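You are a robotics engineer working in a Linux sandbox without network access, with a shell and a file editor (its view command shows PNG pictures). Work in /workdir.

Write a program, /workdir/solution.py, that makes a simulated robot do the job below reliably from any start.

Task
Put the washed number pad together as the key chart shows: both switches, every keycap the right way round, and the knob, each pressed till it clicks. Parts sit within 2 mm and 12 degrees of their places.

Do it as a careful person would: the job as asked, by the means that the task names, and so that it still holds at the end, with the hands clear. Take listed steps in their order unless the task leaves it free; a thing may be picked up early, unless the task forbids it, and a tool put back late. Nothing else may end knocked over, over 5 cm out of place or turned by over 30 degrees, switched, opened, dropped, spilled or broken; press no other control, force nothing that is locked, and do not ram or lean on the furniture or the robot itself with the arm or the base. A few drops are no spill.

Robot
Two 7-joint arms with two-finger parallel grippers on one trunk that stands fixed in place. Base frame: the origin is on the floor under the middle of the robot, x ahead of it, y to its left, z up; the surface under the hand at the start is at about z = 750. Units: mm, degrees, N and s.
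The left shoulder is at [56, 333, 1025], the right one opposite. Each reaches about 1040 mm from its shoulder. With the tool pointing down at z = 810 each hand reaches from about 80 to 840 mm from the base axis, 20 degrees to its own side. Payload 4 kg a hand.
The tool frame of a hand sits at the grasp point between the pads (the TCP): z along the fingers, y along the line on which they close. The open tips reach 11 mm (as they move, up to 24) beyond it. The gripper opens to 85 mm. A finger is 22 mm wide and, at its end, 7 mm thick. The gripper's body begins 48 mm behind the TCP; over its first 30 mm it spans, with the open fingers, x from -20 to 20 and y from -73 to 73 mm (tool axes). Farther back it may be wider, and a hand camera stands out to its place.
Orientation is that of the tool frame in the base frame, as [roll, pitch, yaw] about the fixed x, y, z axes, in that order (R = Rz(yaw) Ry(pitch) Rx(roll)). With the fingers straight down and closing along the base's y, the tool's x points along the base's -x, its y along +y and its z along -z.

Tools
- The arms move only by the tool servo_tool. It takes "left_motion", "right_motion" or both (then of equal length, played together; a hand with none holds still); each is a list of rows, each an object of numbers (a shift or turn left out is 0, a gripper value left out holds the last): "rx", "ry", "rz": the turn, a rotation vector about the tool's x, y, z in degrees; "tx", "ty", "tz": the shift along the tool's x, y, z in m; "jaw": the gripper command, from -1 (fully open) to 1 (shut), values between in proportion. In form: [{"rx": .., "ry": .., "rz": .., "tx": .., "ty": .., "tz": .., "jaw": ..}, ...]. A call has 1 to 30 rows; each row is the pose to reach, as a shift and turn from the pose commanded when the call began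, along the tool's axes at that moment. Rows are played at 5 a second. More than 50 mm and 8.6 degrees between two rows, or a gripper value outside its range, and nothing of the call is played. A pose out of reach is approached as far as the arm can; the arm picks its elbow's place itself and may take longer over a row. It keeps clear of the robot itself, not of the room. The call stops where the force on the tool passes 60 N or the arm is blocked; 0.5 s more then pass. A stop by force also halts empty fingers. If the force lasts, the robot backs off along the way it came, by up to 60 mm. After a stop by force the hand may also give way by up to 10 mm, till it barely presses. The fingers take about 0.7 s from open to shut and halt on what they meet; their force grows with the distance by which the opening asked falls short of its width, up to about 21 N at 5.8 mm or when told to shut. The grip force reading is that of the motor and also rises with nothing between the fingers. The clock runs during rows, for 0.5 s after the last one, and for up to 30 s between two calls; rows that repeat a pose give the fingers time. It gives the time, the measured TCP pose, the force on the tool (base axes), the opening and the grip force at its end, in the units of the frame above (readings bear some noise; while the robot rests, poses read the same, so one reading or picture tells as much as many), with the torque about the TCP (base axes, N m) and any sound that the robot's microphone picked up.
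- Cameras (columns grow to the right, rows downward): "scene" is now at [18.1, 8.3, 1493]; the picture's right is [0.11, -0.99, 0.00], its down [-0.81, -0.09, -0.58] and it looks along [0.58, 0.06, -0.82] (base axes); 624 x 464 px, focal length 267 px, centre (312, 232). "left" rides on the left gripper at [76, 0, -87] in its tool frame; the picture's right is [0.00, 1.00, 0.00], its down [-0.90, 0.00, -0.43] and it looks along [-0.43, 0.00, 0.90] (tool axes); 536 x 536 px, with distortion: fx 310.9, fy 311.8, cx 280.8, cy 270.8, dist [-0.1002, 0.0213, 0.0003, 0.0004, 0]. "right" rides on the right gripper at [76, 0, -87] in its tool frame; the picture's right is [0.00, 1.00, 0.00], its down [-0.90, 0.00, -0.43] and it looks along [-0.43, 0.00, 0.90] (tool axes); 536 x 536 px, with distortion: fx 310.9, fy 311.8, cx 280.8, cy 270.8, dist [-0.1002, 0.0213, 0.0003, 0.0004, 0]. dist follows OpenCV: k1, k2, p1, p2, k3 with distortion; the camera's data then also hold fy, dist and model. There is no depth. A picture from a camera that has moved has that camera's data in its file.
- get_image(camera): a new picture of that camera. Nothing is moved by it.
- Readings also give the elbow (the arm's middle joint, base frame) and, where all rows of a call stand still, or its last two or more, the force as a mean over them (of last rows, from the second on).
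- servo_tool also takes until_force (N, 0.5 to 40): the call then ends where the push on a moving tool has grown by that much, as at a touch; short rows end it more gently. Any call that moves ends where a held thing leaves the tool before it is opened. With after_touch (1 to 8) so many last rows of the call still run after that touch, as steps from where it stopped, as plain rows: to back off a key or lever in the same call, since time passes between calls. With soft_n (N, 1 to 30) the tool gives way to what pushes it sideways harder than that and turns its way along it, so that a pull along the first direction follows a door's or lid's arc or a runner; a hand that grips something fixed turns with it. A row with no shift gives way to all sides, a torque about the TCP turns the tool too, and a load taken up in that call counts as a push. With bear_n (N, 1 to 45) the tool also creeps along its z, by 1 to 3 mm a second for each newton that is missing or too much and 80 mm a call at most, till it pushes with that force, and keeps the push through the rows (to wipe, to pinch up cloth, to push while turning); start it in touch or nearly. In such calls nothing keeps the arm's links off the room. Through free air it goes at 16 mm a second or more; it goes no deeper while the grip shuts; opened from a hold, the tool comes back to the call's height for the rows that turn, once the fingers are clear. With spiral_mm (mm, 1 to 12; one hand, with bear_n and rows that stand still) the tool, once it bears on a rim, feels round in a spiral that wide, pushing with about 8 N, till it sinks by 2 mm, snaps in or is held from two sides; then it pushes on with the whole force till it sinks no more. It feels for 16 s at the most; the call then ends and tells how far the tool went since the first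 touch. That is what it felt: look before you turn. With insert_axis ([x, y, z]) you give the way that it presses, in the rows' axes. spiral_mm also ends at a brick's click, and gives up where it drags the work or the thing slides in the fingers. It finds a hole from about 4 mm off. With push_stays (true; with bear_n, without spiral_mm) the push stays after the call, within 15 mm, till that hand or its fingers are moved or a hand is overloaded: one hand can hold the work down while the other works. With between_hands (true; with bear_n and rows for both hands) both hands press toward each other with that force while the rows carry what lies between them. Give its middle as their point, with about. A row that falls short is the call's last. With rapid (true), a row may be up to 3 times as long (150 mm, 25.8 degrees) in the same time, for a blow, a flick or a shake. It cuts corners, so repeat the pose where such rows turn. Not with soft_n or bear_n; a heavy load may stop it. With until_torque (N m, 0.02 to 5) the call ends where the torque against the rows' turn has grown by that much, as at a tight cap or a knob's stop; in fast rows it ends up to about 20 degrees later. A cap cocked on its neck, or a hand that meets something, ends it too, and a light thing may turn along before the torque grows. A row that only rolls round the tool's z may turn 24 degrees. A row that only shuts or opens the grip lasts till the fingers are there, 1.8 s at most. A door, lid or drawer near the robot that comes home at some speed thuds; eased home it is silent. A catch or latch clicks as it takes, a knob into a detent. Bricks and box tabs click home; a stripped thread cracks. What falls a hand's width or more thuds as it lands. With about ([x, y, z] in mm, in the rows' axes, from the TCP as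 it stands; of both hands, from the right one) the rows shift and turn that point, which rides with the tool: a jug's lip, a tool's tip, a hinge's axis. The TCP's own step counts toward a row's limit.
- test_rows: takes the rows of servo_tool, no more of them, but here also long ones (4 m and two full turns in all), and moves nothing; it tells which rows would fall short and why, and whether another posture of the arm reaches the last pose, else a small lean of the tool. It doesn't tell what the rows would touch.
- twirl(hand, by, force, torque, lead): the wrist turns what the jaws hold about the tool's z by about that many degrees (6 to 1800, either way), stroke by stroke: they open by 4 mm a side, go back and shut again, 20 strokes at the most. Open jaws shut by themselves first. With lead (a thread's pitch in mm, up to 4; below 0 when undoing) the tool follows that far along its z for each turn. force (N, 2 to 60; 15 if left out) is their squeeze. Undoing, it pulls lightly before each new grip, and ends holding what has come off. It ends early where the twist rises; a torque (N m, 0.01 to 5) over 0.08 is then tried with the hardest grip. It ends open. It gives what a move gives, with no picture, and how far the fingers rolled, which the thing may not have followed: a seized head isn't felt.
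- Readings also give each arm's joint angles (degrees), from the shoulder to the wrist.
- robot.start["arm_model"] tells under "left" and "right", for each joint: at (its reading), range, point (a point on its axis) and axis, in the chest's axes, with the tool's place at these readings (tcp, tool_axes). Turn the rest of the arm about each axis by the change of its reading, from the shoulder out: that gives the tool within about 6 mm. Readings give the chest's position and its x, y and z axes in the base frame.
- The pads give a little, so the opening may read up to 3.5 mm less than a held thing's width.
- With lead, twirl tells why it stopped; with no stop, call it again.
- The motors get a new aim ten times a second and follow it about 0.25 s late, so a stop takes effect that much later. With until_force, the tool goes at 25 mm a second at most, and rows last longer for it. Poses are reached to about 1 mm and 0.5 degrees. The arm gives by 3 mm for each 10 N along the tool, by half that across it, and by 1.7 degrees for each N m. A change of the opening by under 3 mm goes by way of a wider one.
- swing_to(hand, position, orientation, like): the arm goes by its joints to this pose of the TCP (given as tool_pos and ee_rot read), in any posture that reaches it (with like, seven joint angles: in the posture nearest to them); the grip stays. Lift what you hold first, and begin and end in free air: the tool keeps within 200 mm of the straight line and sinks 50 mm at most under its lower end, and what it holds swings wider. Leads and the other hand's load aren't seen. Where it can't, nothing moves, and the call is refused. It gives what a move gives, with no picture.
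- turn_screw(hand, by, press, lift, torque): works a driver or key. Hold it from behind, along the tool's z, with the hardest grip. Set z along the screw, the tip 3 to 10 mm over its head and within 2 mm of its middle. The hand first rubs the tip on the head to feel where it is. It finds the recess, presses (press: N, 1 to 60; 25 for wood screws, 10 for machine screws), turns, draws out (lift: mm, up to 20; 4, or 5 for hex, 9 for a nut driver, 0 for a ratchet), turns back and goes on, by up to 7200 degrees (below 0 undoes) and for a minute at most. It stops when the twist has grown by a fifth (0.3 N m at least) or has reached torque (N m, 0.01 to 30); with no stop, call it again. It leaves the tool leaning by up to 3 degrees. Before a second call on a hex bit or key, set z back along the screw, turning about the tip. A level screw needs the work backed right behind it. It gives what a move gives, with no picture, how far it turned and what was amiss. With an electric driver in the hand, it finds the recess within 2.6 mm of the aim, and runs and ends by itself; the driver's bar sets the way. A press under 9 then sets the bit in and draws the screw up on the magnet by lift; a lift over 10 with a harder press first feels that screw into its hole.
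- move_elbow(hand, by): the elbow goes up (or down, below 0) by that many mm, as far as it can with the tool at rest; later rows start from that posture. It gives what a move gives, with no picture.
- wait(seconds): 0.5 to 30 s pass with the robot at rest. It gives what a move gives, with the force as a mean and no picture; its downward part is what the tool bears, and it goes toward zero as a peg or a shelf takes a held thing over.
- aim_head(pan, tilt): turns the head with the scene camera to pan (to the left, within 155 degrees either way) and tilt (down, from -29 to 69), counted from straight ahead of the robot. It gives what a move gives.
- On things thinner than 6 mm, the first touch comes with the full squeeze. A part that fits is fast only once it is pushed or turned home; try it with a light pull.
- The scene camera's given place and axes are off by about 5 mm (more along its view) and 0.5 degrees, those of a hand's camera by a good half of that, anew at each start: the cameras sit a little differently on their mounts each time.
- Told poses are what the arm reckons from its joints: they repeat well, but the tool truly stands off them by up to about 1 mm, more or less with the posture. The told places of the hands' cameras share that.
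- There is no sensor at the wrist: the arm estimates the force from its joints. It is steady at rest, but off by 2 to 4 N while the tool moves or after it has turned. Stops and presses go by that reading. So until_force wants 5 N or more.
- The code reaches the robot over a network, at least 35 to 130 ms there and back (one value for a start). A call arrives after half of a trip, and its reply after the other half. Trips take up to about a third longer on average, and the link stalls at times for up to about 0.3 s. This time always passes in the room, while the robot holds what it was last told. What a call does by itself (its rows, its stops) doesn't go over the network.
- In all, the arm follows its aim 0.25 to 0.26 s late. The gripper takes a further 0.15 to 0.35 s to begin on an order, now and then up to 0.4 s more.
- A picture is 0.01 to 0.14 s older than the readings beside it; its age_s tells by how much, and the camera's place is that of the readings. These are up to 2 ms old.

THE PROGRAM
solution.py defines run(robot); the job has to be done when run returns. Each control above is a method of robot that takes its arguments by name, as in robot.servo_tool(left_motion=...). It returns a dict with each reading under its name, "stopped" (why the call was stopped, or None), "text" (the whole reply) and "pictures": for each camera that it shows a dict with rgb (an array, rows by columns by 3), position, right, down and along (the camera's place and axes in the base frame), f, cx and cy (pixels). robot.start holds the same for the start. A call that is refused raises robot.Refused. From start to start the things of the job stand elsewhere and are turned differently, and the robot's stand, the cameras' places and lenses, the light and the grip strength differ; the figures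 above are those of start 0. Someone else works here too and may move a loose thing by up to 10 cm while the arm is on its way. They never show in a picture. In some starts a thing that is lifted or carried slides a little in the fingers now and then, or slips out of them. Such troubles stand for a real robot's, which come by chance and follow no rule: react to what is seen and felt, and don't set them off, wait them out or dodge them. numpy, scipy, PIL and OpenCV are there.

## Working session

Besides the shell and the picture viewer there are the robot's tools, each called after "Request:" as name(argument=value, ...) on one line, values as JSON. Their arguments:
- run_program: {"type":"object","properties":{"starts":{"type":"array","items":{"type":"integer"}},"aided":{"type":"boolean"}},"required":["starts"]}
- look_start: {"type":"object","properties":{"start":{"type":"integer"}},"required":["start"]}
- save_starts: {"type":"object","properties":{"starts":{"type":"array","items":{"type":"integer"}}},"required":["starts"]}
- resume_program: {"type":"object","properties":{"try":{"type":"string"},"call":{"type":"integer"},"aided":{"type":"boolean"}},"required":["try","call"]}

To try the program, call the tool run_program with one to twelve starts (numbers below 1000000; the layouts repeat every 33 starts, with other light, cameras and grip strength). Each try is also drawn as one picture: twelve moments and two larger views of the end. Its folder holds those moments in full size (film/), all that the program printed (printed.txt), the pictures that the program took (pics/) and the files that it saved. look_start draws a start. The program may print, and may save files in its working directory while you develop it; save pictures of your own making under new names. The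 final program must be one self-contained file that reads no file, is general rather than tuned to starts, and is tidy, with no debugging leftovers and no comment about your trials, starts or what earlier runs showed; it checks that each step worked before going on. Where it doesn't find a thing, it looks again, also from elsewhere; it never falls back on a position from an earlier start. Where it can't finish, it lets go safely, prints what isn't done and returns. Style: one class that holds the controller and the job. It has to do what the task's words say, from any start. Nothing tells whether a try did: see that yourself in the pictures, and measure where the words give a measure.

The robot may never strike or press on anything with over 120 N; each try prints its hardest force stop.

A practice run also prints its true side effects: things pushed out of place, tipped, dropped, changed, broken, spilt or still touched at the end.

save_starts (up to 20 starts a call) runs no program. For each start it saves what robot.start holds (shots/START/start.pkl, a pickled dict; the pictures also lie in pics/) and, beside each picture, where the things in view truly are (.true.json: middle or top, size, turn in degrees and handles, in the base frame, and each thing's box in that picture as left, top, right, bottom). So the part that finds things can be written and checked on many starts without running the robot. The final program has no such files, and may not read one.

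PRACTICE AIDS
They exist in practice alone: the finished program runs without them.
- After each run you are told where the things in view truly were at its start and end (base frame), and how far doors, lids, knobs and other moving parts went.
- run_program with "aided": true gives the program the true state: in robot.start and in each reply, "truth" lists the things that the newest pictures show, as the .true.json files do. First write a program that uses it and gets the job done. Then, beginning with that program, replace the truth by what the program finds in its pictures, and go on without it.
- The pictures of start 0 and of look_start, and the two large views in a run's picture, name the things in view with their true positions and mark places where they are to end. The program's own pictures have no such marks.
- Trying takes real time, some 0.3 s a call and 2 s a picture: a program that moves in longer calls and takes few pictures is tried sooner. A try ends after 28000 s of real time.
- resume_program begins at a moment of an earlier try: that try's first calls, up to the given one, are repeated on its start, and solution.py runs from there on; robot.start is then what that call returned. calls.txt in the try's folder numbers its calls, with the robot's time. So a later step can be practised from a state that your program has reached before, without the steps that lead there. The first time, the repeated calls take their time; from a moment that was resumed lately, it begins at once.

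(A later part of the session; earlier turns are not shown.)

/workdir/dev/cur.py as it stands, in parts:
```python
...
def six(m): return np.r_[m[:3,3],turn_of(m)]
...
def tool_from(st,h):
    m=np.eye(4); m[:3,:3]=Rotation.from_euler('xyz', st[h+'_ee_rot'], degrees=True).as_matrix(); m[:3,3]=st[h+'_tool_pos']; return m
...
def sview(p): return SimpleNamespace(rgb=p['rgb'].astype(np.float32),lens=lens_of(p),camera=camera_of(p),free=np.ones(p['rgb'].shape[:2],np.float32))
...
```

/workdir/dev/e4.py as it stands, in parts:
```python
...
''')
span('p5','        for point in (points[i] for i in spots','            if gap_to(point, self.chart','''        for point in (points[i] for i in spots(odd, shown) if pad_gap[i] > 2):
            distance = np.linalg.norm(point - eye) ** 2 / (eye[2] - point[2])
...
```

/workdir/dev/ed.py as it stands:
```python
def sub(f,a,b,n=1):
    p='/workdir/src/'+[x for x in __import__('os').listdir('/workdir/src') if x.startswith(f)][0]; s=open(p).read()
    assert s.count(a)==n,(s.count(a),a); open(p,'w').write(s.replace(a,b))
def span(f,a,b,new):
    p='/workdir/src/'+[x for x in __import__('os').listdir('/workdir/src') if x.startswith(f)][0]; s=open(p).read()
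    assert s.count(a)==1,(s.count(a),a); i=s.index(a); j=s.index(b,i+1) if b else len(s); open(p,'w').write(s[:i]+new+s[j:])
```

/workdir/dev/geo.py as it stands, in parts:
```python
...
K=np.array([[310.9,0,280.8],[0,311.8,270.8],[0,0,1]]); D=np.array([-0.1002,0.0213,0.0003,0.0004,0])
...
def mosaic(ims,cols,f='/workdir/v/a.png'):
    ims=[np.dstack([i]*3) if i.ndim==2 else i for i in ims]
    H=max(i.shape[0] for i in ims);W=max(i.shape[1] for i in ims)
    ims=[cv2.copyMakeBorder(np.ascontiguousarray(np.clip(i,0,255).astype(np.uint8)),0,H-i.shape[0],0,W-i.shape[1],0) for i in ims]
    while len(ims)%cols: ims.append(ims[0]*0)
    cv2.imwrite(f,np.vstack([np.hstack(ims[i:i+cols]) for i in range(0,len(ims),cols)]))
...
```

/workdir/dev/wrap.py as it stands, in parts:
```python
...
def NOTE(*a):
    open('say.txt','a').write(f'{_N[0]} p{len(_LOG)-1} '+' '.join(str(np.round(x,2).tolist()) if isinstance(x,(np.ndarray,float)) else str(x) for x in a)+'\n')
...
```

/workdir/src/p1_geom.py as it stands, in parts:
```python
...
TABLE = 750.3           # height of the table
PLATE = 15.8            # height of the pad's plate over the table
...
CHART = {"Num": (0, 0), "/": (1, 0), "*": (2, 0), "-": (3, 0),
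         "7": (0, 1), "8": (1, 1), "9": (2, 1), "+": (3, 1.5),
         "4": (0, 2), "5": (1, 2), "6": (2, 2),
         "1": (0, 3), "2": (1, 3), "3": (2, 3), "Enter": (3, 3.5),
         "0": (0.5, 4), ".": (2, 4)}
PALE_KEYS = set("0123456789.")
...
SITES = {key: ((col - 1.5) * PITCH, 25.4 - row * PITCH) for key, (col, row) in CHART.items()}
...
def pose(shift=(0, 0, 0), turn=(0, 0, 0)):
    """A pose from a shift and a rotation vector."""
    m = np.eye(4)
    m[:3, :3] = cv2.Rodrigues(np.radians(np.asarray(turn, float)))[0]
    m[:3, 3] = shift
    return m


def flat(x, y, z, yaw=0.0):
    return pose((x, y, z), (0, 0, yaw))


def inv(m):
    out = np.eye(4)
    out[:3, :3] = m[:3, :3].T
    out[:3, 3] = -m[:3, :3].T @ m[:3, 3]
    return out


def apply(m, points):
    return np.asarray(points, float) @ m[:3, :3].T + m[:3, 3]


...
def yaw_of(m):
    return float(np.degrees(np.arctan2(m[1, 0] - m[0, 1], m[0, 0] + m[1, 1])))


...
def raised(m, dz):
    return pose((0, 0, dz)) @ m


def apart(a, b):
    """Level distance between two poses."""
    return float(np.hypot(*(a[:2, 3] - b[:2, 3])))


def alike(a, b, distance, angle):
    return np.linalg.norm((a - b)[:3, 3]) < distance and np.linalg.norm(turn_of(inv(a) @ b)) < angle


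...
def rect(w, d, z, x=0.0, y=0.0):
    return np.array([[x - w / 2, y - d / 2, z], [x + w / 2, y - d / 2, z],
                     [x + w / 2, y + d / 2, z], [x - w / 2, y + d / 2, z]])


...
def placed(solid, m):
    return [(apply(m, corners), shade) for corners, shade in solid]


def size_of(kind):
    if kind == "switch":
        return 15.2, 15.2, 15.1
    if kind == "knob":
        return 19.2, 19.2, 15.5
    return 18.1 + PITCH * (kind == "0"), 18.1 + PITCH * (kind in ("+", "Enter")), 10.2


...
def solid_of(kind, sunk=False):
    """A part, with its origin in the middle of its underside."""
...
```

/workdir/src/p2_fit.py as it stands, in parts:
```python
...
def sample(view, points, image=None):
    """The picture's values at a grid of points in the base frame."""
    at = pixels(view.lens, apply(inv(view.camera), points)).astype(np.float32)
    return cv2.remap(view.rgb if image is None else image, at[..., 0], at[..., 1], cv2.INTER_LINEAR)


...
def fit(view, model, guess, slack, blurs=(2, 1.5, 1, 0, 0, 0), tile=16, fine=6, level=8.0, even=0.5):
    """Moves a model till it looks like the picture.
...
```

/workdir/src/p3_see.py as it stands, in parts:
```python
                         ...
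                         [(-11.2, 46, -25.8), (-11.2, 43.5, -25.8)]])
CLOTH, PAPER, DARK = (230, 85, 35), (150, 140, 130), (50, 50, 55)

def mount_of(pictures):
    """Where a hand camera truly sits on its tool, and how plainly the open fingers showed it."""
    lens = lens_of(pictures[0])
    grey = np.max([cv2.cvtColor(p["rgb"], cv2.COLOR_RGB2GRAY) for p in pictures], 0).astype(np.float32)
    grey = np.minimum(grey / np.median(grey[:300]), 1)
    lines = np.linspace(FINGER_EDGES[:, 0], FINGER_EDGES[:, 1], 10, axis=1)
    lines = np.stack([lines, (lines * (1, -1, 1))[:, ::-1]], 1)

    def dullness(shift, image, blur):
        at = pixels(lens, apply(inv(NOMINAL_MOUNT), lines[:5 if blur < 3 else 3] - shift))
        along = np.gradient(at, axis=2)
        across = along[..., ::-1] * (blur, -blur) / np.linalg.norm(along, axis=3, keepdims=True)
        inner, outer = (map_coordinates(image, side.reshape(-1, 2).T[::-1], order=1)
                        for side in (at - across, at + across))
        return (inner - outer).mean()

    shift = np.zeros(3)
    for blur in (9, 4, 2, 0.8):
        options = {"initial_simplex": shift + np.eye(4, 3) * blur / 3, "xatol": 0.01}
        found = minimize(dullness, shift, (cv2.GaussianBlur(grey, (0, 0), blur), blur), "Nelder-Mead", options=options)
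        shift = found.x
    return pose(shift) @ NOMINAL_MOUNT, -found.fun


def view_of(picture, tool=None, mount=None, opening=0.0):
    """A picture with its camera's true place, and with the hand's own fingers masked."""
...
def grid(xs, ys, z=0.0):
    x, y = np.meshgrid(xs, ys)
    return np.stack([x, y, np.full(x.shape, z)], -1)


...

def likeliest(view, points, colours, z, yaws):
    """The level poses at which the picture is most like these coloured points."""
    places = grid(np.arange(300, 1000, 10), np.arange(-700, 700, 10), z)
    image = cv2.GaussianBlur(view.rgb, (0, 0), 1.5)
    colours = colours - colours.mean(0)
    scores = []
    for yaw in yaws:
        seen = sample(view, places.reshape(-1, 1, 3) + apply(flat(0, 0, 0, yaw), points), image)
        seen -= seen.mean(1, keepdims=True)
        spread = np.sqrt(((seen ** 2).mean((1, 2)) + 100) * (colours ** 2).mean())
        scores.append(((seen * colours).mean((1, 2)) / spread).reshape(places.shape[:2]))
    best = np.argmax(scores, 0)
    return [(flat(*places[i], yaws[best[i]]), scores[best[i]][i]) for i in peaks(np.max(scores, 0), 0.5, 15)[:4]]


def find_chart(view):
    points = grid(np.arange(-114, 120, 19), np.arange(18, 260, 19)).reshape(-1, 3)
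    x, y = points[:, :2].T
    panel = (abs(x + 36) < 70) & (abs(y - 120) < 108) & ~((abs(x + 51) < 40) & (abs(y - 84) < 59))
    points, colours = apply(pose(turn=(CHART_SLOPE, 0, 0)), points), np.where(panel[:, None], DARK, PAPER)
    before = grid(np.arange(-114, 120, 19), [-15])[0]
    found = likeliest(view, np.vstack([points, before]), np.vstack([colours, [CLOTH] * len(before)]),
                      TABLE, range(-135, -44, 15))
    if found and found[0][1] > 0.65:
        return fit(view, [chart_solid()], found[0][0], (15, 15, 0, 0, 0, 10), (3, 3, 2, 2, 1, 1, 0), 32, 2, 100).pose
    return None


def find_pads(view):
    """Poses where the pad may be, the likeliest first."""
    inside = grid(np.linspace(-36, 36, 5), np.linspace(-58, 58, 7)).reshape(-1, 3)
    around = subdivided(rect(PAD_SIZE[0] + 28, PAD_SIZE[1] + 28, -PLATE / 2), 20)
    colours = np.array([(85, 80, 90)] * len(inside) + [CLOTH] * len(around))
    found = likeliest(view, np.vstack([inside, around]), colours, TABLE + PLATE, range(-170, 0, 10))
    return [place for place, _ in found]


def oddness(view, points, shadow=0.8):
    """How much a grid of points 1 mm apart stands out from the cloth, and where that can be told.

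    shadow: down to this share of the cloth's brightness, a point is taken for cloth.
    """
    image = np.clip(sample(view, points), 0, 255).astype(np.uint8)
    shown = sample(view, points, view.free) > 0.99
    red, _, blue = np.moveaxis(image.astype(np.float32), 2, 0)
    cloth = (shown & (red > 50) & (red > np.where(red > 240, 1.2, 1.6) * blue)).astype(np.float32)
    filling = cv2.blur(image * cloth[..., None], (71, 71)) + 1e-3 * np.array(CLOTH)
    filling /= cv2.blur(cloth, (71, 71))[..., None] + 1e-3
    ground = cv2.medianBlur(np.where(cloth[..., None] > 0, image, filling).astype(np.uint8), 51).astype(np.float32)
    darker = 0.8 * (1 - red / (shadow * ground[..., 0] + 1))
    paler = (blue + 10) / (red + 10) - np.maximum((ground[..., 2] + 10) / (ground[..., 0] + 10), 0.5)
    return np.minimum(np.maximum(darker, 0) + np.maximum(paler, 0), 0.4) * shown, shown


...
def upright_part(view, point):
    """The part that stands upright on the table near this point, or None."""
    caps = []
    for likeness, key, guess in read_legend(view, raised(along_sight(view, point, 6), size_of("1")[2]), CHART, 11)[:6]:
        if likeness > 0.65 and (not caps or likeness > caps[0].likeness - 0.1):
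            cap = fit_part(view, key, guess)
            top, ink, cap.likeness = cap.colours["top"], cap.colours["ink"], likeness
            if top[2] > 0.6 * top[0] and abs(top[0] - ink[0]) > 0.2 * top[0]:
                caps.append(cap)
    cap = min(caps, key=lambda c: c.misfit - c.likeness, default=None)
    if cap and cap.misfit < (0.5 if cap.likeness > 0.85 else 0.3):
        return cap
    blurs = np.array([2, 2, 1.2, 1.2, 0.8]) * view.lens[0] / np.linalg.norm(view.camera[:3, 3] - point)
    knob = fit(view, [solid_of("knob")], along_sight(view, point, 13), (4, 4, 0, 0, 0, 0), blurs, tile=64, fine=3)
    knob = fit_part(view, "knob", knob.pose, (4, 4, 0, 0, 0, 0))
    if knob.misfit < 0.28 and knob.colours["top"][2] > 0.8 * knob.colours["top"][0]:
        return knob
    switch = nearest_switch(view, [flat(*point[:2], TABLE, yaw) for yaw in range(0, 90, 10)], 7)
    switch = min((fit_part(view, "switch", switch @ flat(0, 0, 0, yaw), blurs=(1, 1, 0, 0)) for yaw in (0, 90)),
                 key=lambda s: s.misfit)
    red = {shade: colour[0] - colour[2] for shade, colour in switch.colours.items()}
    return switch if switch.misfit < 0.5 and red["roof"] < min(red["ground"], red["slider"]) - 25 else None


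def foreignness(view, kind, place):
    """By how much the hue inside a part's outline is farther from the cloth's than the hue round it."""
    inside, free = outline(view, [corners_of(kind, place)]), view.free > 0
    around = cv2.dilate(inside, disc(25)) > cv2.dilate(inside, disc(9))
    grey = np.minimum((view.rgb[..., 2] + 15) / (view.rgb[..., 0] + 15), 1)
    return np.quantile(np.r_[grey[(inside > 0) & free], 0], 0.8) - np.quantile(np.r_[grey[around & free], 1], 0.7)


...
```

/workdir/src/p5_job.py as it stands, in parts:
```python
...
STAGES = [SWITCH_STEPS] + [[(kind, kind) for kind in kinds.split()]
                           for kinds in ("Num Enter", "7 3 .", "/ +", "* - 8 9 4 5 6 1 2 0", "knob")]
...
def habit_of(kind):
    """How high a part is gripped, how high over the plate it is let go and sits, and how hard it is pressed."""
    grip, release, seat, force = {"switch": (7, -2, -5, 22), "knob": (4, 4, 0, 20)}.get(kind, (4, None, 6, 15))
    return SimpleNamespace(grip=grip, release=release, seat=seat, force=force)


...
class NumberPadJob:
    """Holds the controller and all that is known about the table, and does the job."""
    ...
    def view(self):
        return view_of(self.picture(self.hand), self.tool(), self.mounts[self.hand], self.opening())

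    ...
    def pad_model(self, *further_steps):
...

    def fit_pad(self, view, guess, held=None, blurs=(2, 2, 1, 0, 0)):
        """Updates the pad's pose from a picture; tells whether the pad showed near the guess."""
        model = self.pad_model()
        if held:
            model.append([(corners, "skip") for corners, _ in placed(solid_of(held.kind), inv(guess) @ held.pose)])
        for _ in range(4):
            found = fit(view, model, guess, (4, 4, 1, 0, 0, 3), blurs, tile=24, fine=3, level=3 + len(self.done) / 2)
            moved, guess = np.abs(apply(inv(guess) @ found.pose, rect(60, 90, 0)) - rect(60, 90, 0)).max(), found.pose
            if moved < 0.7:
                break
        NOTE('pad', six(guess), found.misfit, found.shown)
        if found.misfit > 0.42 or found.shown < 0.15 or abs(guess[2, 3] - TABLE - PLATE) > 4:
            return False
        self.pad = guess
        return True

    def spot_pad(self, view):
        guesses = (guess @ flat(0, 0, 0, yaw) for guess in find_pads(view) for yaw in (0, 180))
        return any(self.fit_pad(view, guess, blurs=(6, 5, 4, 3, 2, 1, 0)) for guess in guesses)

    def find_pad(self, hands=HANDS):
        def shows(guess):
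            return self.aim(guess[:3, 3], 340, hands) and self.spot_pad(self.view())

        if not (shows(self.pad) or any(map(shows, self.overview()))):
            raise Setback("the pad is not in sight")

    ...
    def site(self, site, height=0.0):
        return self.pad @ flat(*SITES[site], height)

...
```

View /workdir/runs/030_start236/film.png

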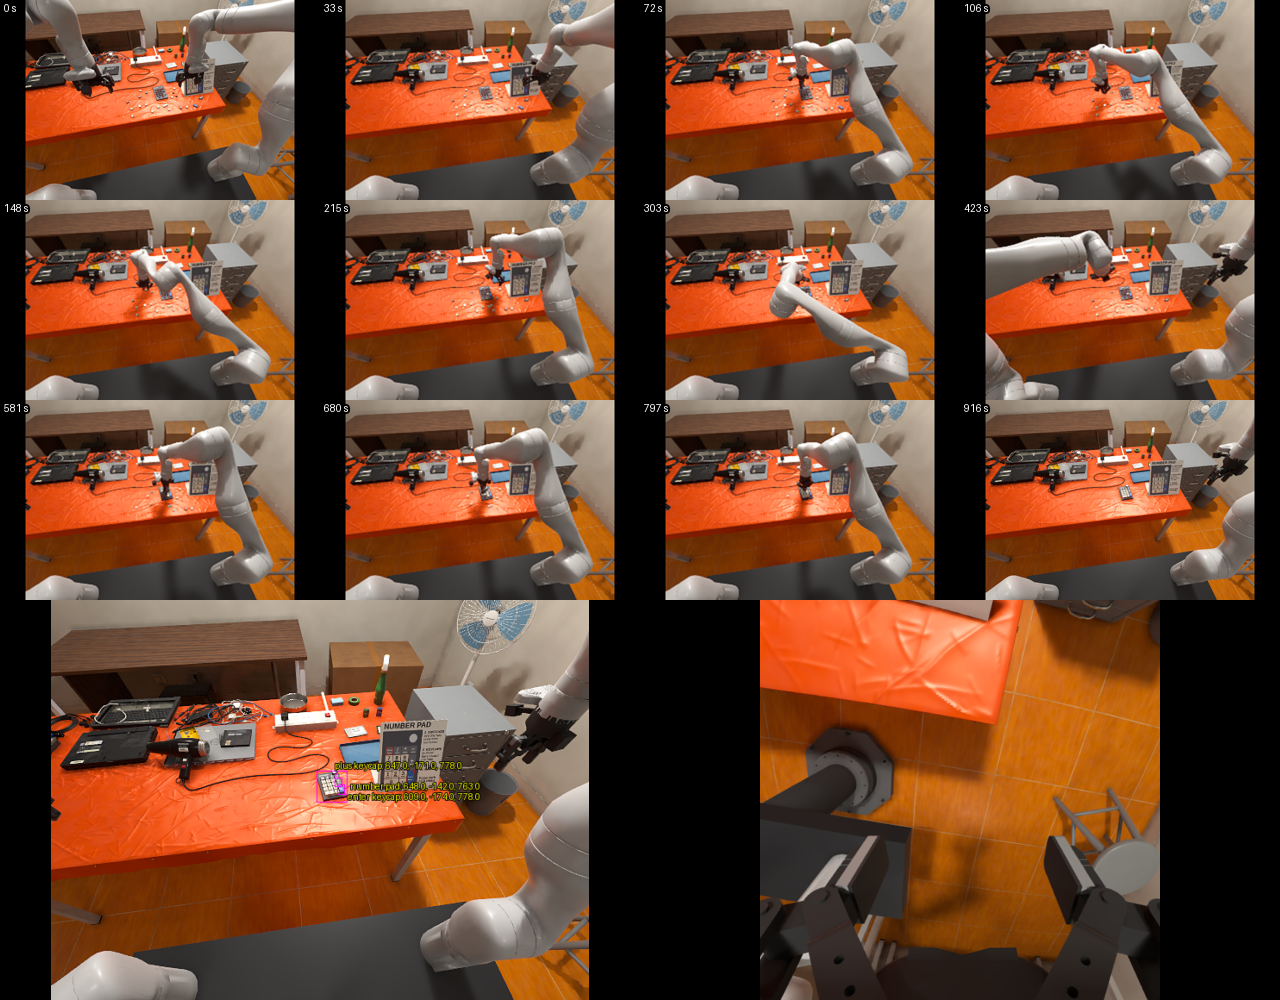

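```bash
cd /workdir/dev && cat > t61.py <<'E'
from cur import *
import cur; cur.NOTE=lambda *a:None
def load(f):
    p=json.load(open(f)); p['rgb']=cv2.imread(f[:-4]+'png')[...,::-1]; return sview(p)
ims=[]
for d in sorted(glob.glob(f'/workdir/runs/{sys.argv[1]}*')):
    vs=[load(f) for f in sorted(glob.glob(d+'/pics/*t.json'),key=lambda f:int(f.split('/')[-1].split('_')[0]))[-2:]]
    job=NumberPadJob(SimpleNamespace(start={})); job.done=sum(STAGES,[]); R={}; K=[]
    for v in vs:
        v.free[385:]=0
        if not job.spot_pad(v): print('no pad'); continue
        for k in list(CHART)+['knob']:
            g=job.site(k,habit_of(k).seat)
            f=fit(v,[solid_of(k)],g,(2,2,0,0,0,10*(k!='knob')),(1,1,0,0,0,0),level=size_of(k)[2])
            R.setdefault(k,[]).append(six(inv(g)@f.pose)[[0,1,5]])
        eye=apply(inv(g),v.camera[:3,3]); K.append(eye[:2]/(eye[2]-12))
        im=sample(v,apply(job.pad,grid(np.arange(-55,55,.45),np.arange(75,-75,-.45),16)))
    M={k:np.mean(x,0) for k,x in R.items()}
    dz=float(np.dot(R['knob'][0][:2]-R['knob'][1][:2],K[1]-K[0])/np.sum((K[1]-K[0])**2)) if len(K)==2 else np.nan
    print(d[14:],'worst cap shift %.1f mm, turn %.1f deg; knob shift %.1f, height %+.1f'%(max(np.hypot(*M[k][:2]) for k in CHART),max(abs(M[k][2]) for k in CHART),np.hypot(*M['knob'][:2]),dz))
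    ims.append(np.clip(im*1.2,0,255).astype(np.uint8)[...,::-1])
mosaic(ims,5)
E
python3 t61.py 030
```

```text
no pad
no padTraceback (most recent call last):
  File "/workdir/dev/t61.py", line 20, in <module>
    print(d[14:],'worst cap shift %.1f mm, turn %.1f deg; knob shift %.1f, height %+.1f'%(max(np.hypot(*M[k][:2]) for k in CHART),max(abs(M[k][2]) for k in CHART),np.hypot(*M['knob'][:2]),dz))
                                                                                          ~~~^^^^^^^^^^^^^^^^^^^^^^^^^^^^^^^^^^^^
  File "/workdir/dev/t61.py", line 20, in <genexpr>
    print(d[14:],'worst cap shift %.1f mm, turn %.1f deg; knob shift %.1f, height %+.1f'%(max(np.hypot(*M[k][:2]) for k in CHART),max(abs(M[k][2]) for k in CHART),np.hypot(*M['knob'][:2]),dz))
                                                                                                        ~^^^
KeyError: 'Num'
```

View /workdir/v/a.png

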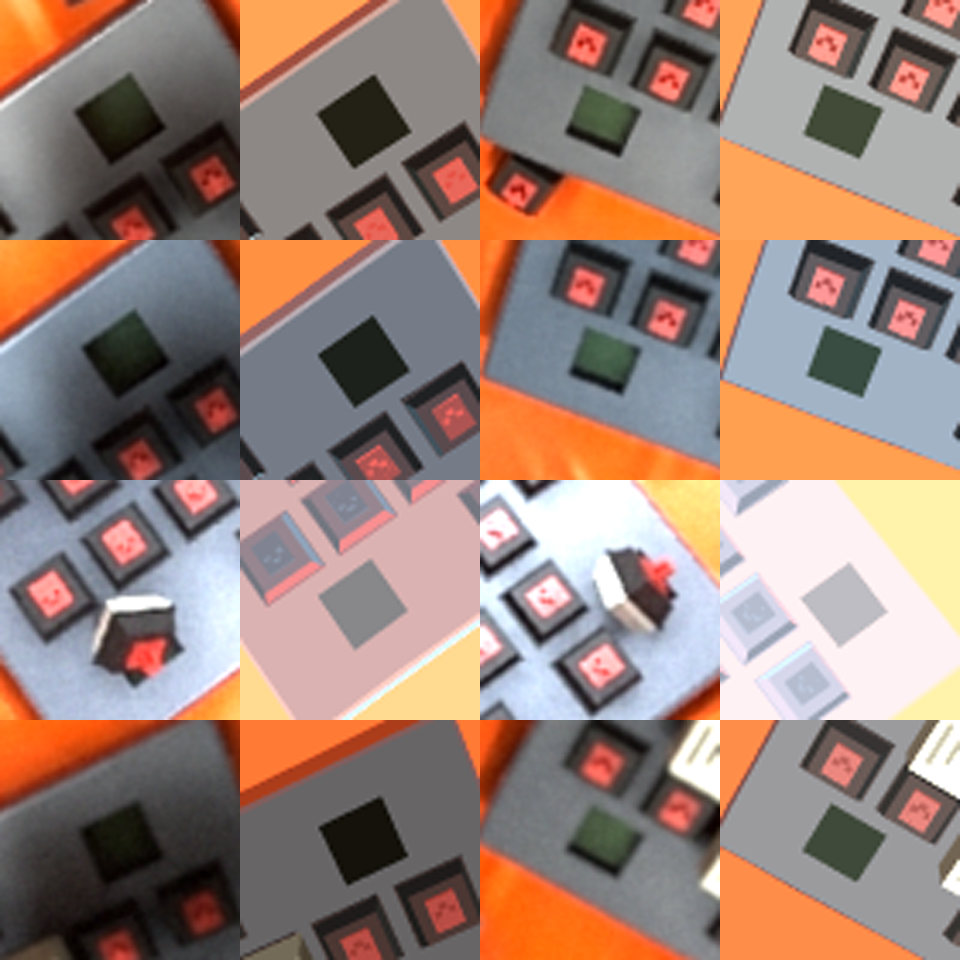

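```bash
cd /workdir/dev && cat > t62.py <<'E'
from cur import *
import cur
T={133:(669,-49,-90),236:(648,-142,-85),339:(723,-45,-82),442:(581,-47,-80),545:(697,-95,-87),648:(644,-165,-89),749:(737,-58,-95),849:(719,0,-84),951:(570,-50,-90),1035:(623,-161,-89)}
def load(f):
    p=json.load(open(f)); p['rgb']=cv2.imread(f[:-4]+'png')[...,::-1]; return sview(p)
def last(d,n=2): return [load(f) for f in sorted(glob.glob(d+'/pics/*t.json'),key=lambda f:int(f.split('/')[-1].split('_')[0]))[-n:]]
if __name__=='__main__':
  for s,(x,y,a) in T.items():
    job=NumberPadJob(SimpleNamespace(start={})); job.done=sum(STAGES,[])
    for v in last(f'/workdir/runs/030_start{s}'):
        v.free[385:]=0; N=[]; cur.NOTE=lambda *a:N.append(a)
        g=[((p[:2,3]-(x,y)).tolist(),round(yaw_of(p)-a),round(float(q),2)) for p,q in zip(find_pads(v)[:2],(0,0))]
        ok=job.spot_pad(v); ok2=job.fit_pad(v,flat(x,y,TABLE+PLATE,a))
        print(s,[k[:2] for k in g],ok,ok2,N[-1][1][:3]-(x,y,766.1),round(N[-1][2],2))
E
python3 t62.py
```

```text
133 [([1.0, -1.0], 0)] True True [0.93 0.22 0.73] 0.07
133 [([1.0, -1.0], 0)] True True [ 0.22 -0.98  0.34] 0.07
236 [([2.0, 2.0], 5)] True True [ 0.48 -2.19 -1.74] 0.09
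236 [] False True [-3.45 -0.11 -1.73] 0.09
339 [([-3.0, 5.0], 2)] True True [ 0.73 -0.66  0.64] 0.07
339 [] False True [ 1.23 -0.53  0.56] 0.05
442 [([-1.0, -3.0], 0), ([279.0, 77.0], 0)] False False [-0.66 -4.19  6.44] 0.1
442 [([-1.0, -3.0], 0)] False False [-2.02  1.79  6.3 ] 0.09
545 [([3.0, -5.0], -3), ([243.0, 75.0], 7)] False True [ 2.44 -1.12  3.31] 0.09
545 [] False False [-2.33  0.03  3.61] 0.55
648 [([6.0, -5.0], 9)] False True [ 2.25 -0.62 -3.14] 0.09
648 [([-4.0, -5.0], -1)] True True [-2.76 -2.29 -3.34] 0.08
749 [([3.0, -2.0], 5)] True True [ 2.25 -2.16 -2.09] 0.04
749 [([3.0, -2.0], 5)] True True [-0.92 -2.06 -1.44] 0.04
849 [([1.0, 0.0], 4)] True True [-1.82  3.26  2.53] 0.06
849 [([1.0, 0.0], 4)] True True [-3.32 -1.32  2.24] 0.04
951 [([0.0, 0.0], 0)] True True [ 1.05 -1.13 -2.75] 0.11
951 [] False True [ 0.11 -0.99 -2.84] 0.09
1035 [([-3.0, 11.0], -1)] False True [-1.25  0.6   2.51] 0.09
1035 [] False True [-0.43 -0.96  2.61] 0.09
```

```bash
cd /workdir && cp -r src src_bak4 && cd dev && python3 - <<'E'
from ed import *
sub('p3','''def find_pads(view):
    """Poses where the pad may be, the likeliest first."""''','''def find_pads(view, done):
    """Poses where the pad may be after these steps, the likeliest first."""''')
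sub('p3','''    colours = np.array([(85, 80, 90)] * len(inside) + [CLOTH] * len(around))
''','''    pale = [any(abs(point[:2] - SITES[site]).max() < 10 for kind, site in done if kind in PALE_KEYS) for point in inside]
    colours = np.array([CREAM if is_pale else GREY for is_pale in pale] + [CLOTH] * len(around))
'''.replace('point[:2]','p[:2]').replace('for point in','for p in'))
sub('p3','CLOTH, PAPER, DARK = (230, 85, 35), (150, 140, 130), (50, 50, 55)','CLOTH, PAPER, DARK, GREY, CREAM = (230, 85, 35), (150, 140, 130), (50, 50, 55), (85, 80, 90), (190, 180, 165)')
sub('p5','find_pads(view)','find_pads(view, self.done)',2)
E
cat > t63.py <<'E'
from t62 import *
cur.NOTE=lambda *a:None
for s,(x,y,a) in T.items():
    d=f'/workdir/runs/030_start{s}'; job=NumberPadJob(SimpleNamespace(start={})); job.done=sum(STAGES,[])
    v=load(sorted(glob.glob(d+'/pics/*scene.json'))[-1]); im=cv2.imread(sorted(glob.glob(d+'/film/*'))[-1])[...,::-1]
    v.rgb=cv2.resize(im,v.rgb.shape[1::-1]).astype(np.float32)
    print(s,[[(*(p[:2,3]-(x,y)).tolist(),round(yaw_of(p)-a)) for p in find_pads(w,job.done)[:1]] for w in [v]+last(d)])
# with calibrated cameras, at every stage of the job
for r in ('026_start16','026_start20','026_start25','029_start31'):
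    L=log(r); out=''
    for e in L:
        if e['cam']=='scene' or e['pad'] is None or not e['done']: continue
        h=e['cam']; v=view_of(e['pic'],tool_from(e['st'],h),e['mount'],e['st'][h+'_width'])
        if v.camera[2,3]<930 or sample(v,apply(e['pad'],rect(130,170,0))[None],v.free).min()<1 or apart(v.camera,e['pad'])>130: continue
        job=NumberPadJob(SimpleNamespace(start={})); job.done=e['done']
        ok=job.spot_pad(v); out+=f"{len(job.done)}{'+' if ok and alike(job.pad,e['pad'],4,3) else 'X' if ok else '-'} "
    print(r,out); del L
E
timeout 560 python3 t63.py
```

```text
133 [[(211.0, -131.0, 0)], [(-29.0, 19.0, -80)], [(11.0, -1.0, 0)]]
236 [[(272.0, 302.0, 5)], [], []]
339 [[(207.0, -195.0, -8)], [(7.0, -5.0, -8)], [(7.0, -5.0, 2)]]
442 [[(309.0, 287.0, -10)], [(9.0, -3.0, 0)], []]
545 [[(273.0, 295.0, 7)], [(13.0, 5.0, 7)], [(3.0, -5.0, -3)]]
648 [[(306.0, 345.0, -1)], [(6.0, -5.0, -1)], []]
749 [[(23.0, -12.0, -5)], [(3.0, -12.0, -5)], [(3.0, -2.0, -5)]]
849 [[(211.0, -140.0, -6)], [(1.0, 10.0, 4)], [(1.0, 10.0, -6)]]
951 [[(210.0, -120.0, 0)], [], []]
1035 [[(297.0, 331.0, 9)], [(7.0, 11.0, -1)], [(7.0, -9.0, -1)]]
026_start16 2+ 2+ 6+ 6+ 6+ 11+ 11+ 13+ 13+ 13+ 13+ 14+ 14+ 14+ 14+ 14+ 14+ 14+ 14+ 18+ 19+ 19+ 19+ 19+ 19+ 19+ 20+ 20+ 
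026_start20 3- 3+ 4+ 13+ 13+ 17- 17+ 18- 18+ 18+ 18+ 19+ 20+ 20- 
026_start25 3+ 3+ 4+ 4- 5+ 5+ 5+ 8+ 8+ 8+ 8+ 8+ 8+ 8+ 8+ 8- 8X 8+ 8+ 13+ 13- 13+ 19- 20- 
029_start31 2+ 2+ 2+ 5+ 5+ 8+ 8+ 8+ 20- 20- 
```

```bash
cd /workdir && cp src_bak4/*.py src/ && cd dev && python3 - <<'E'
from ed import *
span('p3','''    colours = np.array([(85, 80, 90)] * len(inside)''','''    return [place for place, _ in found]''','''    hues = np.repeat([[200] * 3, [50] * 3], (len(inside), len(around)), 0)
    image = np.dstack([255 * np.minimum(greyness(view), 0.7)] * 3)
    found = likeliest(view, image, np.vstack([inside, around]), hues, TABLE + PLATE + 4, range(-170, 0, 10))
''')
sub('p3','''def likeliest(view, points, colours, z, yaws):
    """The level poses at which the picture is most like these coloured points."""''','''def greyness(view):
    """For each pixel, from near 0 on the cloth to 1 on things without colour."""
    return np.minimum((view.rgb[..., 2] + 15) / (view.rgb[..., 0] + 15), 1)


def likeliest(view, image, points, colours, z, yaws):
    """The level poses at which an image is most like these coloured points."""''')
sub('p3','image = cv2.GaussianBlur(view.rgb, (0, 0), 1.5)','image = cv2.GaussianBlur(image, (0, 0), 1.5)')
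sub('p3','found = likeliest(view, np.vstack([points, before])','found = likeliest(view, view.rgb, np.vstack([points, before])')
sub('p3','''    grey = np.minimum((view.rgb[..., 2] + 15) / (view.rgb[..., 0] + 15), 1)
''','''    grey = greyness(view)
''')
sub('p3','return [place for place, _ in found]','return [raised(place, -4) for place, _ in found]')
E
python3 - <<'E'
s=open('t63.py').read()
s=s.replace("v.rgb=cv2.resize","v0=load(sorted(glob.glob(d+'/pics/*scene.json'))[-1]); v.rgb=cv2.resize").replace("find_pads(w,job.done)","find_pads(w)").replace("[v]+last","[v0,v]+last").replace("else 'X' if ok","else 'X'+str(six(inv(e['pad'])@job.pad).round()) if ok")
open('t63.py','w').write(s)
E
timeout 560 python3 t63.py | sed 's/\.0//g'
```

```text
133 [[(11, -1, 0)], [(11, -11, 0)], [(1, -1, 0)], [(1, -1, 10)]]
236 [[(12, -8, -5)], [(12, 2, 5)], [(2, 2, 5)], [(-8, -8, -5)]]
339 [[(7, 5, 2)], [(7, -5, 2)], [(7, 5, 2)], [(-3, -5, 2)]]
442 [[(-11, -3, 0)], [(-11, -13, 0)], [(-1, -3, 0)], [(-1, -3, 0)]]
545 [[(3, 5, -3)], [(3, 5, -3)], [(3, 5, -3)], [(-7, -5, -3)]]
648 [[(36, -5, -1)], [(36, 5, -1)], [(-4, -5, -1)], [(-4, 5, -1)]]
749 [[(13, -12, 5)], [(13, -12, 5)], [(3, -2, 5)], [(3, -2, 5)]]
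849 [[(11, 0, -6)], [(1, -10, 4)], [(1, 0, 4)], [(-9, 0, 4)]]
951 [[(210, -110, 0)], [(10, -10, 10)], [(0, 0, 0)], [(0, 0, -10)]]
1035 [[(17, 11, -1)], [(17, 11, -1)], [(-3, 1, 9)], [(-3, 1, -1)]]
026_start16 2+ 2X[ 3. -0.  3. -0. -0. -0.] 6+ 6+ 6+ 11+ 11+ 13+ 13X[ 3. -0.  4. -0.  0. -0.] 13+ 13+ 14+ 14+ 14+ 14+ 14+ 14+ 14+ 14+ 18+ 19+ 19- 19+ 19+ 19- 19+ 20+ 20X[103. 188.  -3.   0.  -0.  92.] 
026_start20 3+ 3+ 4+ 13+ 13+ 17+ 17- 18- 18- 18+ 18+ 19- 20+ 20X[  -1.   -6.    2.   -0.    0. -180.] 
026_start25 3+ 3+ 4+ 4+ 5+ 5+ 5+ 8+ 8+ 8+ 8- 8+ 8- 8+ 8+ 8X[ 5.  2.  0.  0. -0.  1.] 8X[ 6.  3. -1.  0. -0.  1.] 8+ 8+ 13+ 13+ 13+ 19+ 20+ 
029_start31 2+ 2+ 2+ 5+ 5+ 8+ 8+ 8+ 20+ 20- 
```

```bash
cd /workdir/dev && python3 - <<'E'
from ed import *
span('p3','''    hues = np.repeat(''','''def oddness(''','''    points, counts, found = np.vstack([inside, around]), (len(inside), len(around)), []
    hue = np.dstack([255 * np.minimum(greyness(view), 0.7)] * 3)
    for image, colours in ((view.rgb, (GREY, CLOTH)), (hue, ([200] * 3, [50] * 3))):
        found += likeliest(view, image, points, np.repeat(colours, counts, 0), TABLE + PLATE, range(-170, 0, 10))[:3]
    return [place for place, _ in found]


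''')
sub('p3','CLOTH, PAPER, DARK = (230, 85, 35), (150, 140, 130), (50, 50, 55)','CLOTH, PAPER, GREY, DARK = (230, 85, 35), (150, 140, 130), (85, 80, 90), (50, 50, 55)')
span('p5','''    def fit_pad(self, view, guess, held=None''','''    def find_pad(''','''    def pad_near(self, view, guess, held=None, blurs=(2, 2, 1, 0, 0)):
        """Fits the pad's model to a picture, from a guess."""
        model = self.pad_model()
        if held:
            model.append([(corners, "skip") for corners, _ in placed(solid_of(held.kind), inv(guess) @ held.pose)])
        for _ in range(4):
            found = fit(view, model, guess, (4, 4, 1, 0, 0, 3), blurs, tile=24, fine=3, level=3 + len(self.done) / 2)
            moved, guess = np.abs(apply(inv(guess) @ found.pose, rect(60, 90, 0)) - rect(60, 90, 0)).max(), found.pose
            if moved < 0.7:
                break
        return found

    def fit_pad(self, view, guess, held=None):
        """Updates the pad's pose from a picture; tells whether the pad showed near the guess."""
        found = self.pad_near(view, guess, held)
        NOTE('pad', six(found.pose), found.misfit, found.shown)
        if found.misfit > 0.42 or found.shown < 0.15 or abs(found.pose[2, 3] - TABLE - PLATE) > 4:
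            return False
        self.pad = found.pose
        return True

    def spot_pad(self, view):
        """Looks for the pad all over a picture; tells whether it showed."""
        fits, shifts = [], ((0, 0), (0, 9), (0, -9), (9, 0), (-9, 0))
        for shift, yaw, guess in product(shifts, (0, 180), find_pads(view)):
            found = self.pad_near(view, guess @ flat(*shift, 0, yaw), blurs=(6, 5, 4, 3, 2, 1, 0))
            found = self.pad_near(view, flat(*found.pose[:2, 3], TABLE + PLATE, yaw_of(found.pose)))
            NOTE('try', found)
            fits += [found] * (found.shown > 0.5 and found.misfit < 0.3)
            if fits and fits[-1].misfit < 0.15:
                break
        return bool(fits) and self.fit_pad(view, min(fits, key=lambda f: f.misfit).pose)

''')
E
cat > t64.py <<'E'
from t62 import *
N=[]; cur.NOTE=lambda *a:N.append(a[1]) if a[0]=='try' else None
G=[];B=[];TM=[]
for r in sys.argv[1:]:
    L=log(r); out=''
    for i,e in enumerate(L):
        if e['cam']=='scene' or (i>9 and i%2): continue
        pad=L[max(i,12)]['pad']; h=e['cam']; v=view_of(e['pic'],tool_from(e['st'],h),[x for x in L if x['cam']==h][-1]['mount'],e['st'][h+'_width'])
        if v.camera[2,3]<930 or sample(v,apply(pad,rect(130,170,0))[None],v.free).min()<1 or apart(v.camera,pad)>130: continue
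        job=NumberPadJob(SimpleNamespace(start={})); job.done=e['done']; N.clear(); t=time.time()
        ok=job.spot_pad(v); TM.append(time.time()-t); out+=f"{len(job.done)}{'+' if ok and alike(job.pad,pad,7,3) else 'X' if ok else '-'} "
        for f in N:
            if f.shown>.5: (G if alike(f.pose,pad,3,2) else B if not alike(f.pose,pad,8,4) else []).append(round(f.misfit,2))
    print(r,out); del L
print('right',sorted(G)[-6:],'wrong',sorted(B)[:6],'time',np.round([np.mean(TM),max(TM)],1))
E
(timeout 560 python3 t64.py 026_start16 026_start20 026_start18 > a.txt & timeout 560 python3 t64.py 026_start25 029_start31 026_start22 > b.txt; wait); cat a.txt b.txt
```

```text
(no output)
```

```bash
cd /workdir/dev; export OMP_NUM_THREADS=1 OPENBLAS_NUM_THREADS=1; sed -i 's/print(r,out)/print(r,out,np.round(TM[-30:],1),flush=True)/' t64.py; time timeout 500 python3 t64.py 029_start31 026_start20
```

```text
029_start31 0+ 0+ 2+ 5+ 8+ 8+ 20+  [2.2 2.  3.3 3.6 3.8 3.8 5.4]
026_start20 0+ 0+ 3X 4+ 13- 17- 18+ 18+ 20+  [ 2.2  2.   3.3  3.6  3.8  3.8  5.4  2.6  2.7 70.   3.4 11.6 10.9  3.2  3.2  4.6]
right [0.17, 0.17, 0.19, 0.22, 0.22, 0.25] wrong [0.12, 0.12, 0.15, 0.16, 0.21, 0.26] time [ 8.5 70. ]
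real	2m17.141s
user	2m13.889s
sys	0m5.108s
```

```bash
cd /workdir/dev && export OMP_NUM_THREADS=1 OPENBLAS_NUM_THREADS=1; cat > t65.py <<'E'
from t62 import *
cur.NOTE=lambda *a:None
ims=[]
for r in sys.argv[1:]:
    L=log(r); seen=set()
    for i,e in enumerate(L):
        if e['cam']=='scene' or (i>9 and i%2): continue
        pad=L[max(i,12)]['pad']; h=e['cam']; v=view_of(e['pic'],tool_from(e['st'],h),[x for x in L if x['cam']==h][-1]['mount'],e['st'][h+'_width'])
        if v.camera[2,3]<930 or sample(v,apply(pad,rect(130,170,0))[None],v.free).min()<1 or apart(v.camera,pad)>130 or len(e['done']) in seen: continue
        job=NumberPadJob(SimpleNamespace(start={})); job.done=e['done']; seen.add(len(job.done)); o=[]
        for g in (flat(0,0,0),flat(0,0,0,180),flat(0,19,0),flat(19,0,0),flat(6,5,0,5)):
            f=job.pad_near(v,pad@g,blurs=(6,5,4,3,2,1,0)); m=fit(v,job.pad_model(),f.pose,(0,)*6,(0,),tile=96,fine=2,even=100).misfit
            o.append(f"{six(inv(pad)@f.pose)[[0,1,2,5]].round().astype(int).tolist()} {f.misfit:.2f}/{m:.2f}".replace(', ',','))
        print(r[-2:],len(job.done),int(v.camera[2,3]),len(find_pads(v)),*o,flush=True)
    del L
E
timeout 500 python3 t65.py 026_start20 029_start31
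```

```text
20 0 1079 6 [-1,0,0,0] 0.11/0.18 [-1,0,1,-180] 0.53/0.73 [-1,19,3,0] 0.58/0.83 [18,1,4,1] 0.71/0.78 [-1,0,3,0] 0.14/0.18
20 3 986 4 [-1,0,2,0] 0.21/0.27 [-2,-3,5,-180] 0.67/0.76 [-1,19,2,0] 0.41/0.77 [17,-1,6,0] 0.66/0.83 [-1,0,2,0] 0.19/0.27
20 4 1018 5 [1,0,0,0] 0.10/0.17 [0,0,0,-180] 0.59/0.75 [1,19,2,0] 0.57/0.86 [20,1,4,-1] 0.61/0.90 [1,1,2,0] 0.12/0.18
20 13 987 4 [-1,0,2,0] 0.20/0.23 [-2,-3,6,-179] 0.65/0.81 [-2,18,5,1] 0.59/0.76 [12,-1,6,1] 0.66/0.75 [0,0,1,0] 0.17/0.22
20 17 987 4 [-1,0,1,0] 0.24/0.32 [-2,-2,4,180] 0.70/0.74 [-2,18,4,0] 0.54/0.72 [19,0,1,0] 0.58/0.78 [0,1,0,1] 0.38/0.37
20 18 987 4 [-1,0,2,0] 0.11/0.14 [-2,-3,4,-180] 0.68/0.72 [-2,18,4,0] 0.47/0.60 [18,-1,2,0] 0.51/0.65 [0,0,0,0] 0.10/0.14
20 20 951 3 [0,0,0,0] 0.09/0.15 [0,0,1,-180] 0.66/0.69 [-1,19,2,0] 0.34/0.50 [18,0,1,0] 0.35/0.57 [2,1,-2,1] 0.48/0.42
31 0 1072 6 [-2,0,0,1] 0.07/0.12 [-2,0,0,-179] 0.53/0.65 [-3,20,8,1] 0.53/0.73 [17,1,1,1] 0.72/0.78 [-2,1,1,1] 0.07/0.12
31 2 980 4 [-1,-2,0,0] 0.10/0.21 [-2,-3,1,-180] 0.59/0.76 [-1,18,1,0] 0.42/0.81 [18,-2,2,0] 0.59/0.82 [-1,-2,0,0] 0.09/0.20
31 5 1012 5 [0,1,0,0] 0.12/0.18 [-2,-1,3,180] 0.61/0.73 [-6,14,12,-2] 0.61/0.77 [9,1,6,0] 0.64/0.66 [0,1,0,0] 0.12/0.18
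31 8 981 5 [1,0,0,0] 0.10/0.17 [2,-2,2,-180] 0.59/0.74 [1,19,1,0] 0.51/0.69 [19,0,0,0] 0.65/0.81 [3,-1,3,0] 0.24/0.29
31 20 951 4 [1,0,1,0] 0.08/0.21 [1,-3,2,-180] 0.65/0.72 [1,19,1,0] 0.42/0.55 [20,0,0,0] 0.42/0.66 [4,0,4,2] 0.58/0.58
```

```bash
cd /workdir/dev && export OMP_NUM_THREADS=1 OPENBLAS_NUM_THREADS=1; cat > t66.py <<'E'
from t62 import *
cur.NOTE=lambda *a:None
ims=[]; L=log('026_start20')
for i,e in enumerate(L):
    if e['cam']=='scene' or (i>9 and i%2) or len(e['done']) not in (3,13,17): continue
    pad=e['pad']; h=e['cam']; v=view_of(e['pic'],tool_from(e['st'],h),e['mount'],e['st'][h+'_width'])
    if v.camera[2,3]<930 or sample(v,apply(pad,rect(130,170,0))[None],v.free).min()<1 or apart(v.camera,pad)>130: continue
    job=NumberPadJob(SimpleNamespace(start={})); job.done=e['done']; ims.append(cv2.resize(e['pic']['rgb'][...,::-1],(400,400)))
    print(len(job.done))
    for g in find_pads(v):
        f=job.pad_near(v,g,blurs=(6,5,4,3,2,1,0)); m=fit(v,job.pad_model(),f.pose,(0,)*6,(0,),tile=96,fine=2,even=100).misfit
        c=fit(v,job.pad_model(),g,(8,8,0,0,0,8),(8,8,6,6,5,4,3,2),tile=96,fine=1,level=3+len(job.done)/2,even=100); c=job.pad_near(v,c.pose)
        print('  ',*[six(inv(pad)@p)[[0,1,2,5]].round().astype(int).tolist() for p in (g,f.pose)],'%.2f/%.2f shown %.2f'%(f.misfit,m,f.shown),six(inv(pad)@c.pose)[[0,1,2,5]].round().astype(int).tolist())
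mosaic(ims,3)
E
timeout 500 python3 t66.py
```

```text
3
   [3, -8, 0, 0] [-2, -1, 3, 0] 0.44/0.43 shown 1.00 [0, 1, 1, 0]
   [3, 2, 0, -10] [-1, 0, 2, 0] 0.22/0.28 shown 1.00 [0, 1, 1, 0]
   [203, 3, 0, -10] [204, 4, 1, -1] 0.25/0.46 shown 0.51 [192, -2, 12, -1]
   [103, 173, 0, 10] [81, 139, 41, 3] 0.25/0.19 shown 0.62 [79, 138, 42, 5]
13
   [4, 2, -1, 0] [-1, 0, 2, 0] 0.20/0.23 shown 1.00 [0, 0, 1, 0]
   [4, 2, -1, -10] [-1, 0, 3, 0] 0.21/0.24 shown 1.00 [0, 0, 1, 0]
   [204, 4, -1, -10] [208, 9, 1, -2] 0.25/0.36 shown 0.52 [215, 12, -6, -1]
   [102, 173, -1, 10] [81, 141, 39, 4] 0.22/0.17 shown 0.62 [87, 146, 30, 4]
17
   [3, 2, -1, 0] [-1, 0, 1, 0] 0.24/0.32 shown 1.00 [0, 0, 0, 0]
   [3, 2, -1, -10] [-1, 0, 2, 0] 0.25/0.32 shown 1.00 [0, 0, 0, 0]
   [203, 2, -1, -10] [199, 4, 6, -4] 0.37/0.41 shown 0.49 [202, 3, 6, -1]
   [103, 172, -1, 10] [84, 141, 36, 3] 0.25/0.20 shown 0.64 [95, 150, 20, 3]
```

```bash
cd /workdir/dev && export OMP_NUM_THREADS=1 OPENBLAS_NUM_THREADS=1; python3 - <<'E'
from ed import *
span('p5','''    def pad_near(self''','''    def find_pad(''','''    def fit_pad(self, view, guess, held=None):
        """Updates the pad's pose from a picture; tells whether the pad showed near the guess."""
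        model, level = self.pad_model(), 3 + len(self.done) / 2
        if held:
            model.append([(corners, "skip") for corners, _ in placed(solid_of(held.kind), inv(guess) @ held.pose)])
        for _ in range(4):
            found = fit(view, model, guess, (4, 4, 1, 0, 0, 3), (2, 2, 1, 0, 0), tile=24, fine=3, level=level)
            moved, guess = np.abs(apply(inv(guess) @ found.pose, rect(60, 90, 0)) - rect(60, 90, 0)).max(), found.pose
            if moved < 0.7:
                break
        NOTE('pad', six(guess), found.misfit, found.shown)
        if found.misfit > 0.42 or found.shown < 0.15 or abs(guess[2, 3] - TABLE - PLATE) > 4:
            return False
        self.pad = guess
        return True

    def spot_pad(self, view):
        """Looks for the pad all over a picture; tells whether it showed."""
        fits = [fit(view, self.pad_model(), guess @ flat(0, 0, 0, yaw), (8, 8, 0, 0, 0, 8), (8, 8, 6, 6, 4, 3, 2, 2),
                    tile=96, fine=1, level=3 + len(self.done) / 2, even=100)
                for guess in find_pads(view) for yaw in (0, 180)]
        NOTE('try', fits)
        fits = sorted((f for f in fits if f.shown > 0.75 and f.misfit < 0.45), key=lambda f: f.misfit)
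        return any(self.fit_pad(view, f.pose) for f in fits[:2])

''')
s=open('t64.py').read().replace("N.append(a[1])","N.extend(a[1])").replace("f.shown>.5","f.shown>.75").replace(",np.round(TM[-30:],1)","")
open('t64.py','w').write(s)
E
time timeout 570 python3 t64.py 026_start20 029_start31 026_start25 026_start16 026_start18 026_start22
```

```text
026_start20 0+ 0+ 3+ 4+ 13+ 17+ 18+ 18X 20+ 
029_start31 0+ 0+ 2- 5+ 8+ 8+ 20+ 
026_start25 0+ 0+ 0+ 3+ 4- 5+ 8- 8+ 8- 8- 8+ 8+ 13+ 13+ 19+ 
026_start16 0+ 0+ 2+ 6+ 11+ 13+ 13+ 14+ 14+ 14+ 14+ 18+ 19+ 19+ 19+ 19+ 20- 
026_start18 0+ 0+ 0+ 0+ 2- 2- 3+ 8+ 18+ 18+ 19+ 19+ 19+ 20+ 
026_start22 0+ 0+ 3+ 3+ 10+ 13+ 13+ 14+ 14+ 18+ 19+ 19+ 20+ 
right [0.44, 0.44, 0.46, 0.49, 0.5, 0.51] wrong [0.17, 0.18, 0.21, 0.21, 0.22, 0.23] time [5.9 8.4]
real	7m27.612s
user	7m29.238s
sys	0m8.453s
```

```bash
cd /workdir/dev && export OMP_NUM_THREADS=1 OPENBLAS_NUM_THREADS=1; python3 - <<'E'
from ed import *
sub('p5','''        fits = sorted((f for f in fits if f.shown > 0.75 and f.misfit < 0.45), key=lambda f: f.misfit)
''','''        fits = sorted((f for f in fits if f.shown > 0.5 and f.misfit < 0.55 and has_keys(f)), key=lambda f: f.misfit)
''')
sub('p5','''        """Looks for the pad all over a picture; tells whether it showed."""
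''','''        """Looks for the pad all over a picture; tells whether it showed."""
        def has_keys(found):
            light, dark = ("slider", "roof") if len(self.done) < 12 else ("creamtop", "greytop")
            return found.colours.get(light, DARK)[0] > 1.4 * max(found.colours.get(dark, DARK)[0], 20)

''')
s=open('t64.py').read().replace("if f.shown>.75:","l,d=('slider','roof') if len(job.done)<12 else ('creamtop','greytop'); q=float(f.colours.get(l,DARK)[0]/max(f.colours.get(d,DARK)[0],20))\n            if f.shown>.5:").replace("append(round(f.misfit,2))","append((round(f.misfit,2),round(q,1),len(job.done)))")
s=s[:s.index("print('right'")]+"print('right',sorted(G)[-4:],sorted(G,key=lambda g:g[1])[:6],'wrong',sorted(b for b in B if b[1]>1.4)[:8])\n"
s=s.replace("else 'X' if ok","else 'X'+str(six(inv(pad)@job.pad).round()) if ok")
open('t64.py','w').write(s)
E
(timeout 560 python3 t64.py 026_start16 026_start20 029_start31 > a.txt & timeout 560 python3 t64.py 026_start25 026_start18 026_start22 > b.txt; wait); cat a.txt b.txt
```

```text
026_start16 0+ 0+ 2+ 6+ 11+ 13+ 13+ 14+ 14+ 14+ 14+ 18+ 19- 19+ 19+ 19+ 20- 
026_start20 0+ 0+ 3+ 4- 13+ 17+ 18+ 18+ 20- 
029_start31 0+ 0+ 2+ 5+ 8+ 8+ 20+ 
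right [(0.37, 1.6, 20), (0.41, 2.4, 3), (0.44, 1.0, 20), (0.49, 1.6, 20)] [(0.44, 1.0, 20), (0.32, 1.0, 4), (0.32, 1.0, 4), (0.33, 1.2, 20), (0.28, 1.5, 14), (0.1, 1.5, 18)] wrong [(0.12, 1.5, 18), (0.12, 1.6, 17), (0.24, 2.2, 13), (0.53, 1.5, 18), (0.53, 1.5, 18), (0.62, 2.1, 0), (0.68, 2.0, 0), (0.71, 1.8, 11)]
026_start25 0+ 0+ 0+ 3+ 4+ 5+ 8+ 8+ 8+ 8+ 8+ 8+ 13+ 13+ 19+ 
026_start18 0+ 0+ 0+ 0+ 2+ 2- 3+ 8+ 18+ 18+ 19+ 19+ 19+ 20+ 
026_start22 0+ 0+ 3+ 3+ 10+ 13+ 13+ 14+ 14+ 18- 19+ 19+ 20+ 
right [(0.44, 1.4, 20), (0.46, 2.9, 8), (0.5, 1.8, 0), (0.51, 2.1, 0)] [(0.24, 0.7, 10), (0.29, 1.3, 19), (0.31, 1.3, 18), (0.31, 1.3, 18), (0.44, 1.4, 20), (0.25, 1.4, 13)] wrong [(0.18, 1.6, 19), (0.28, 1.8, 10), (0.3, 1.7, 13), (0.62, 1.7, 0), (0.63, 1.7, 8), (0.68, 1.5, 8), (0.69, 1.5, 8), (0.7, 1.7, 8)]
```

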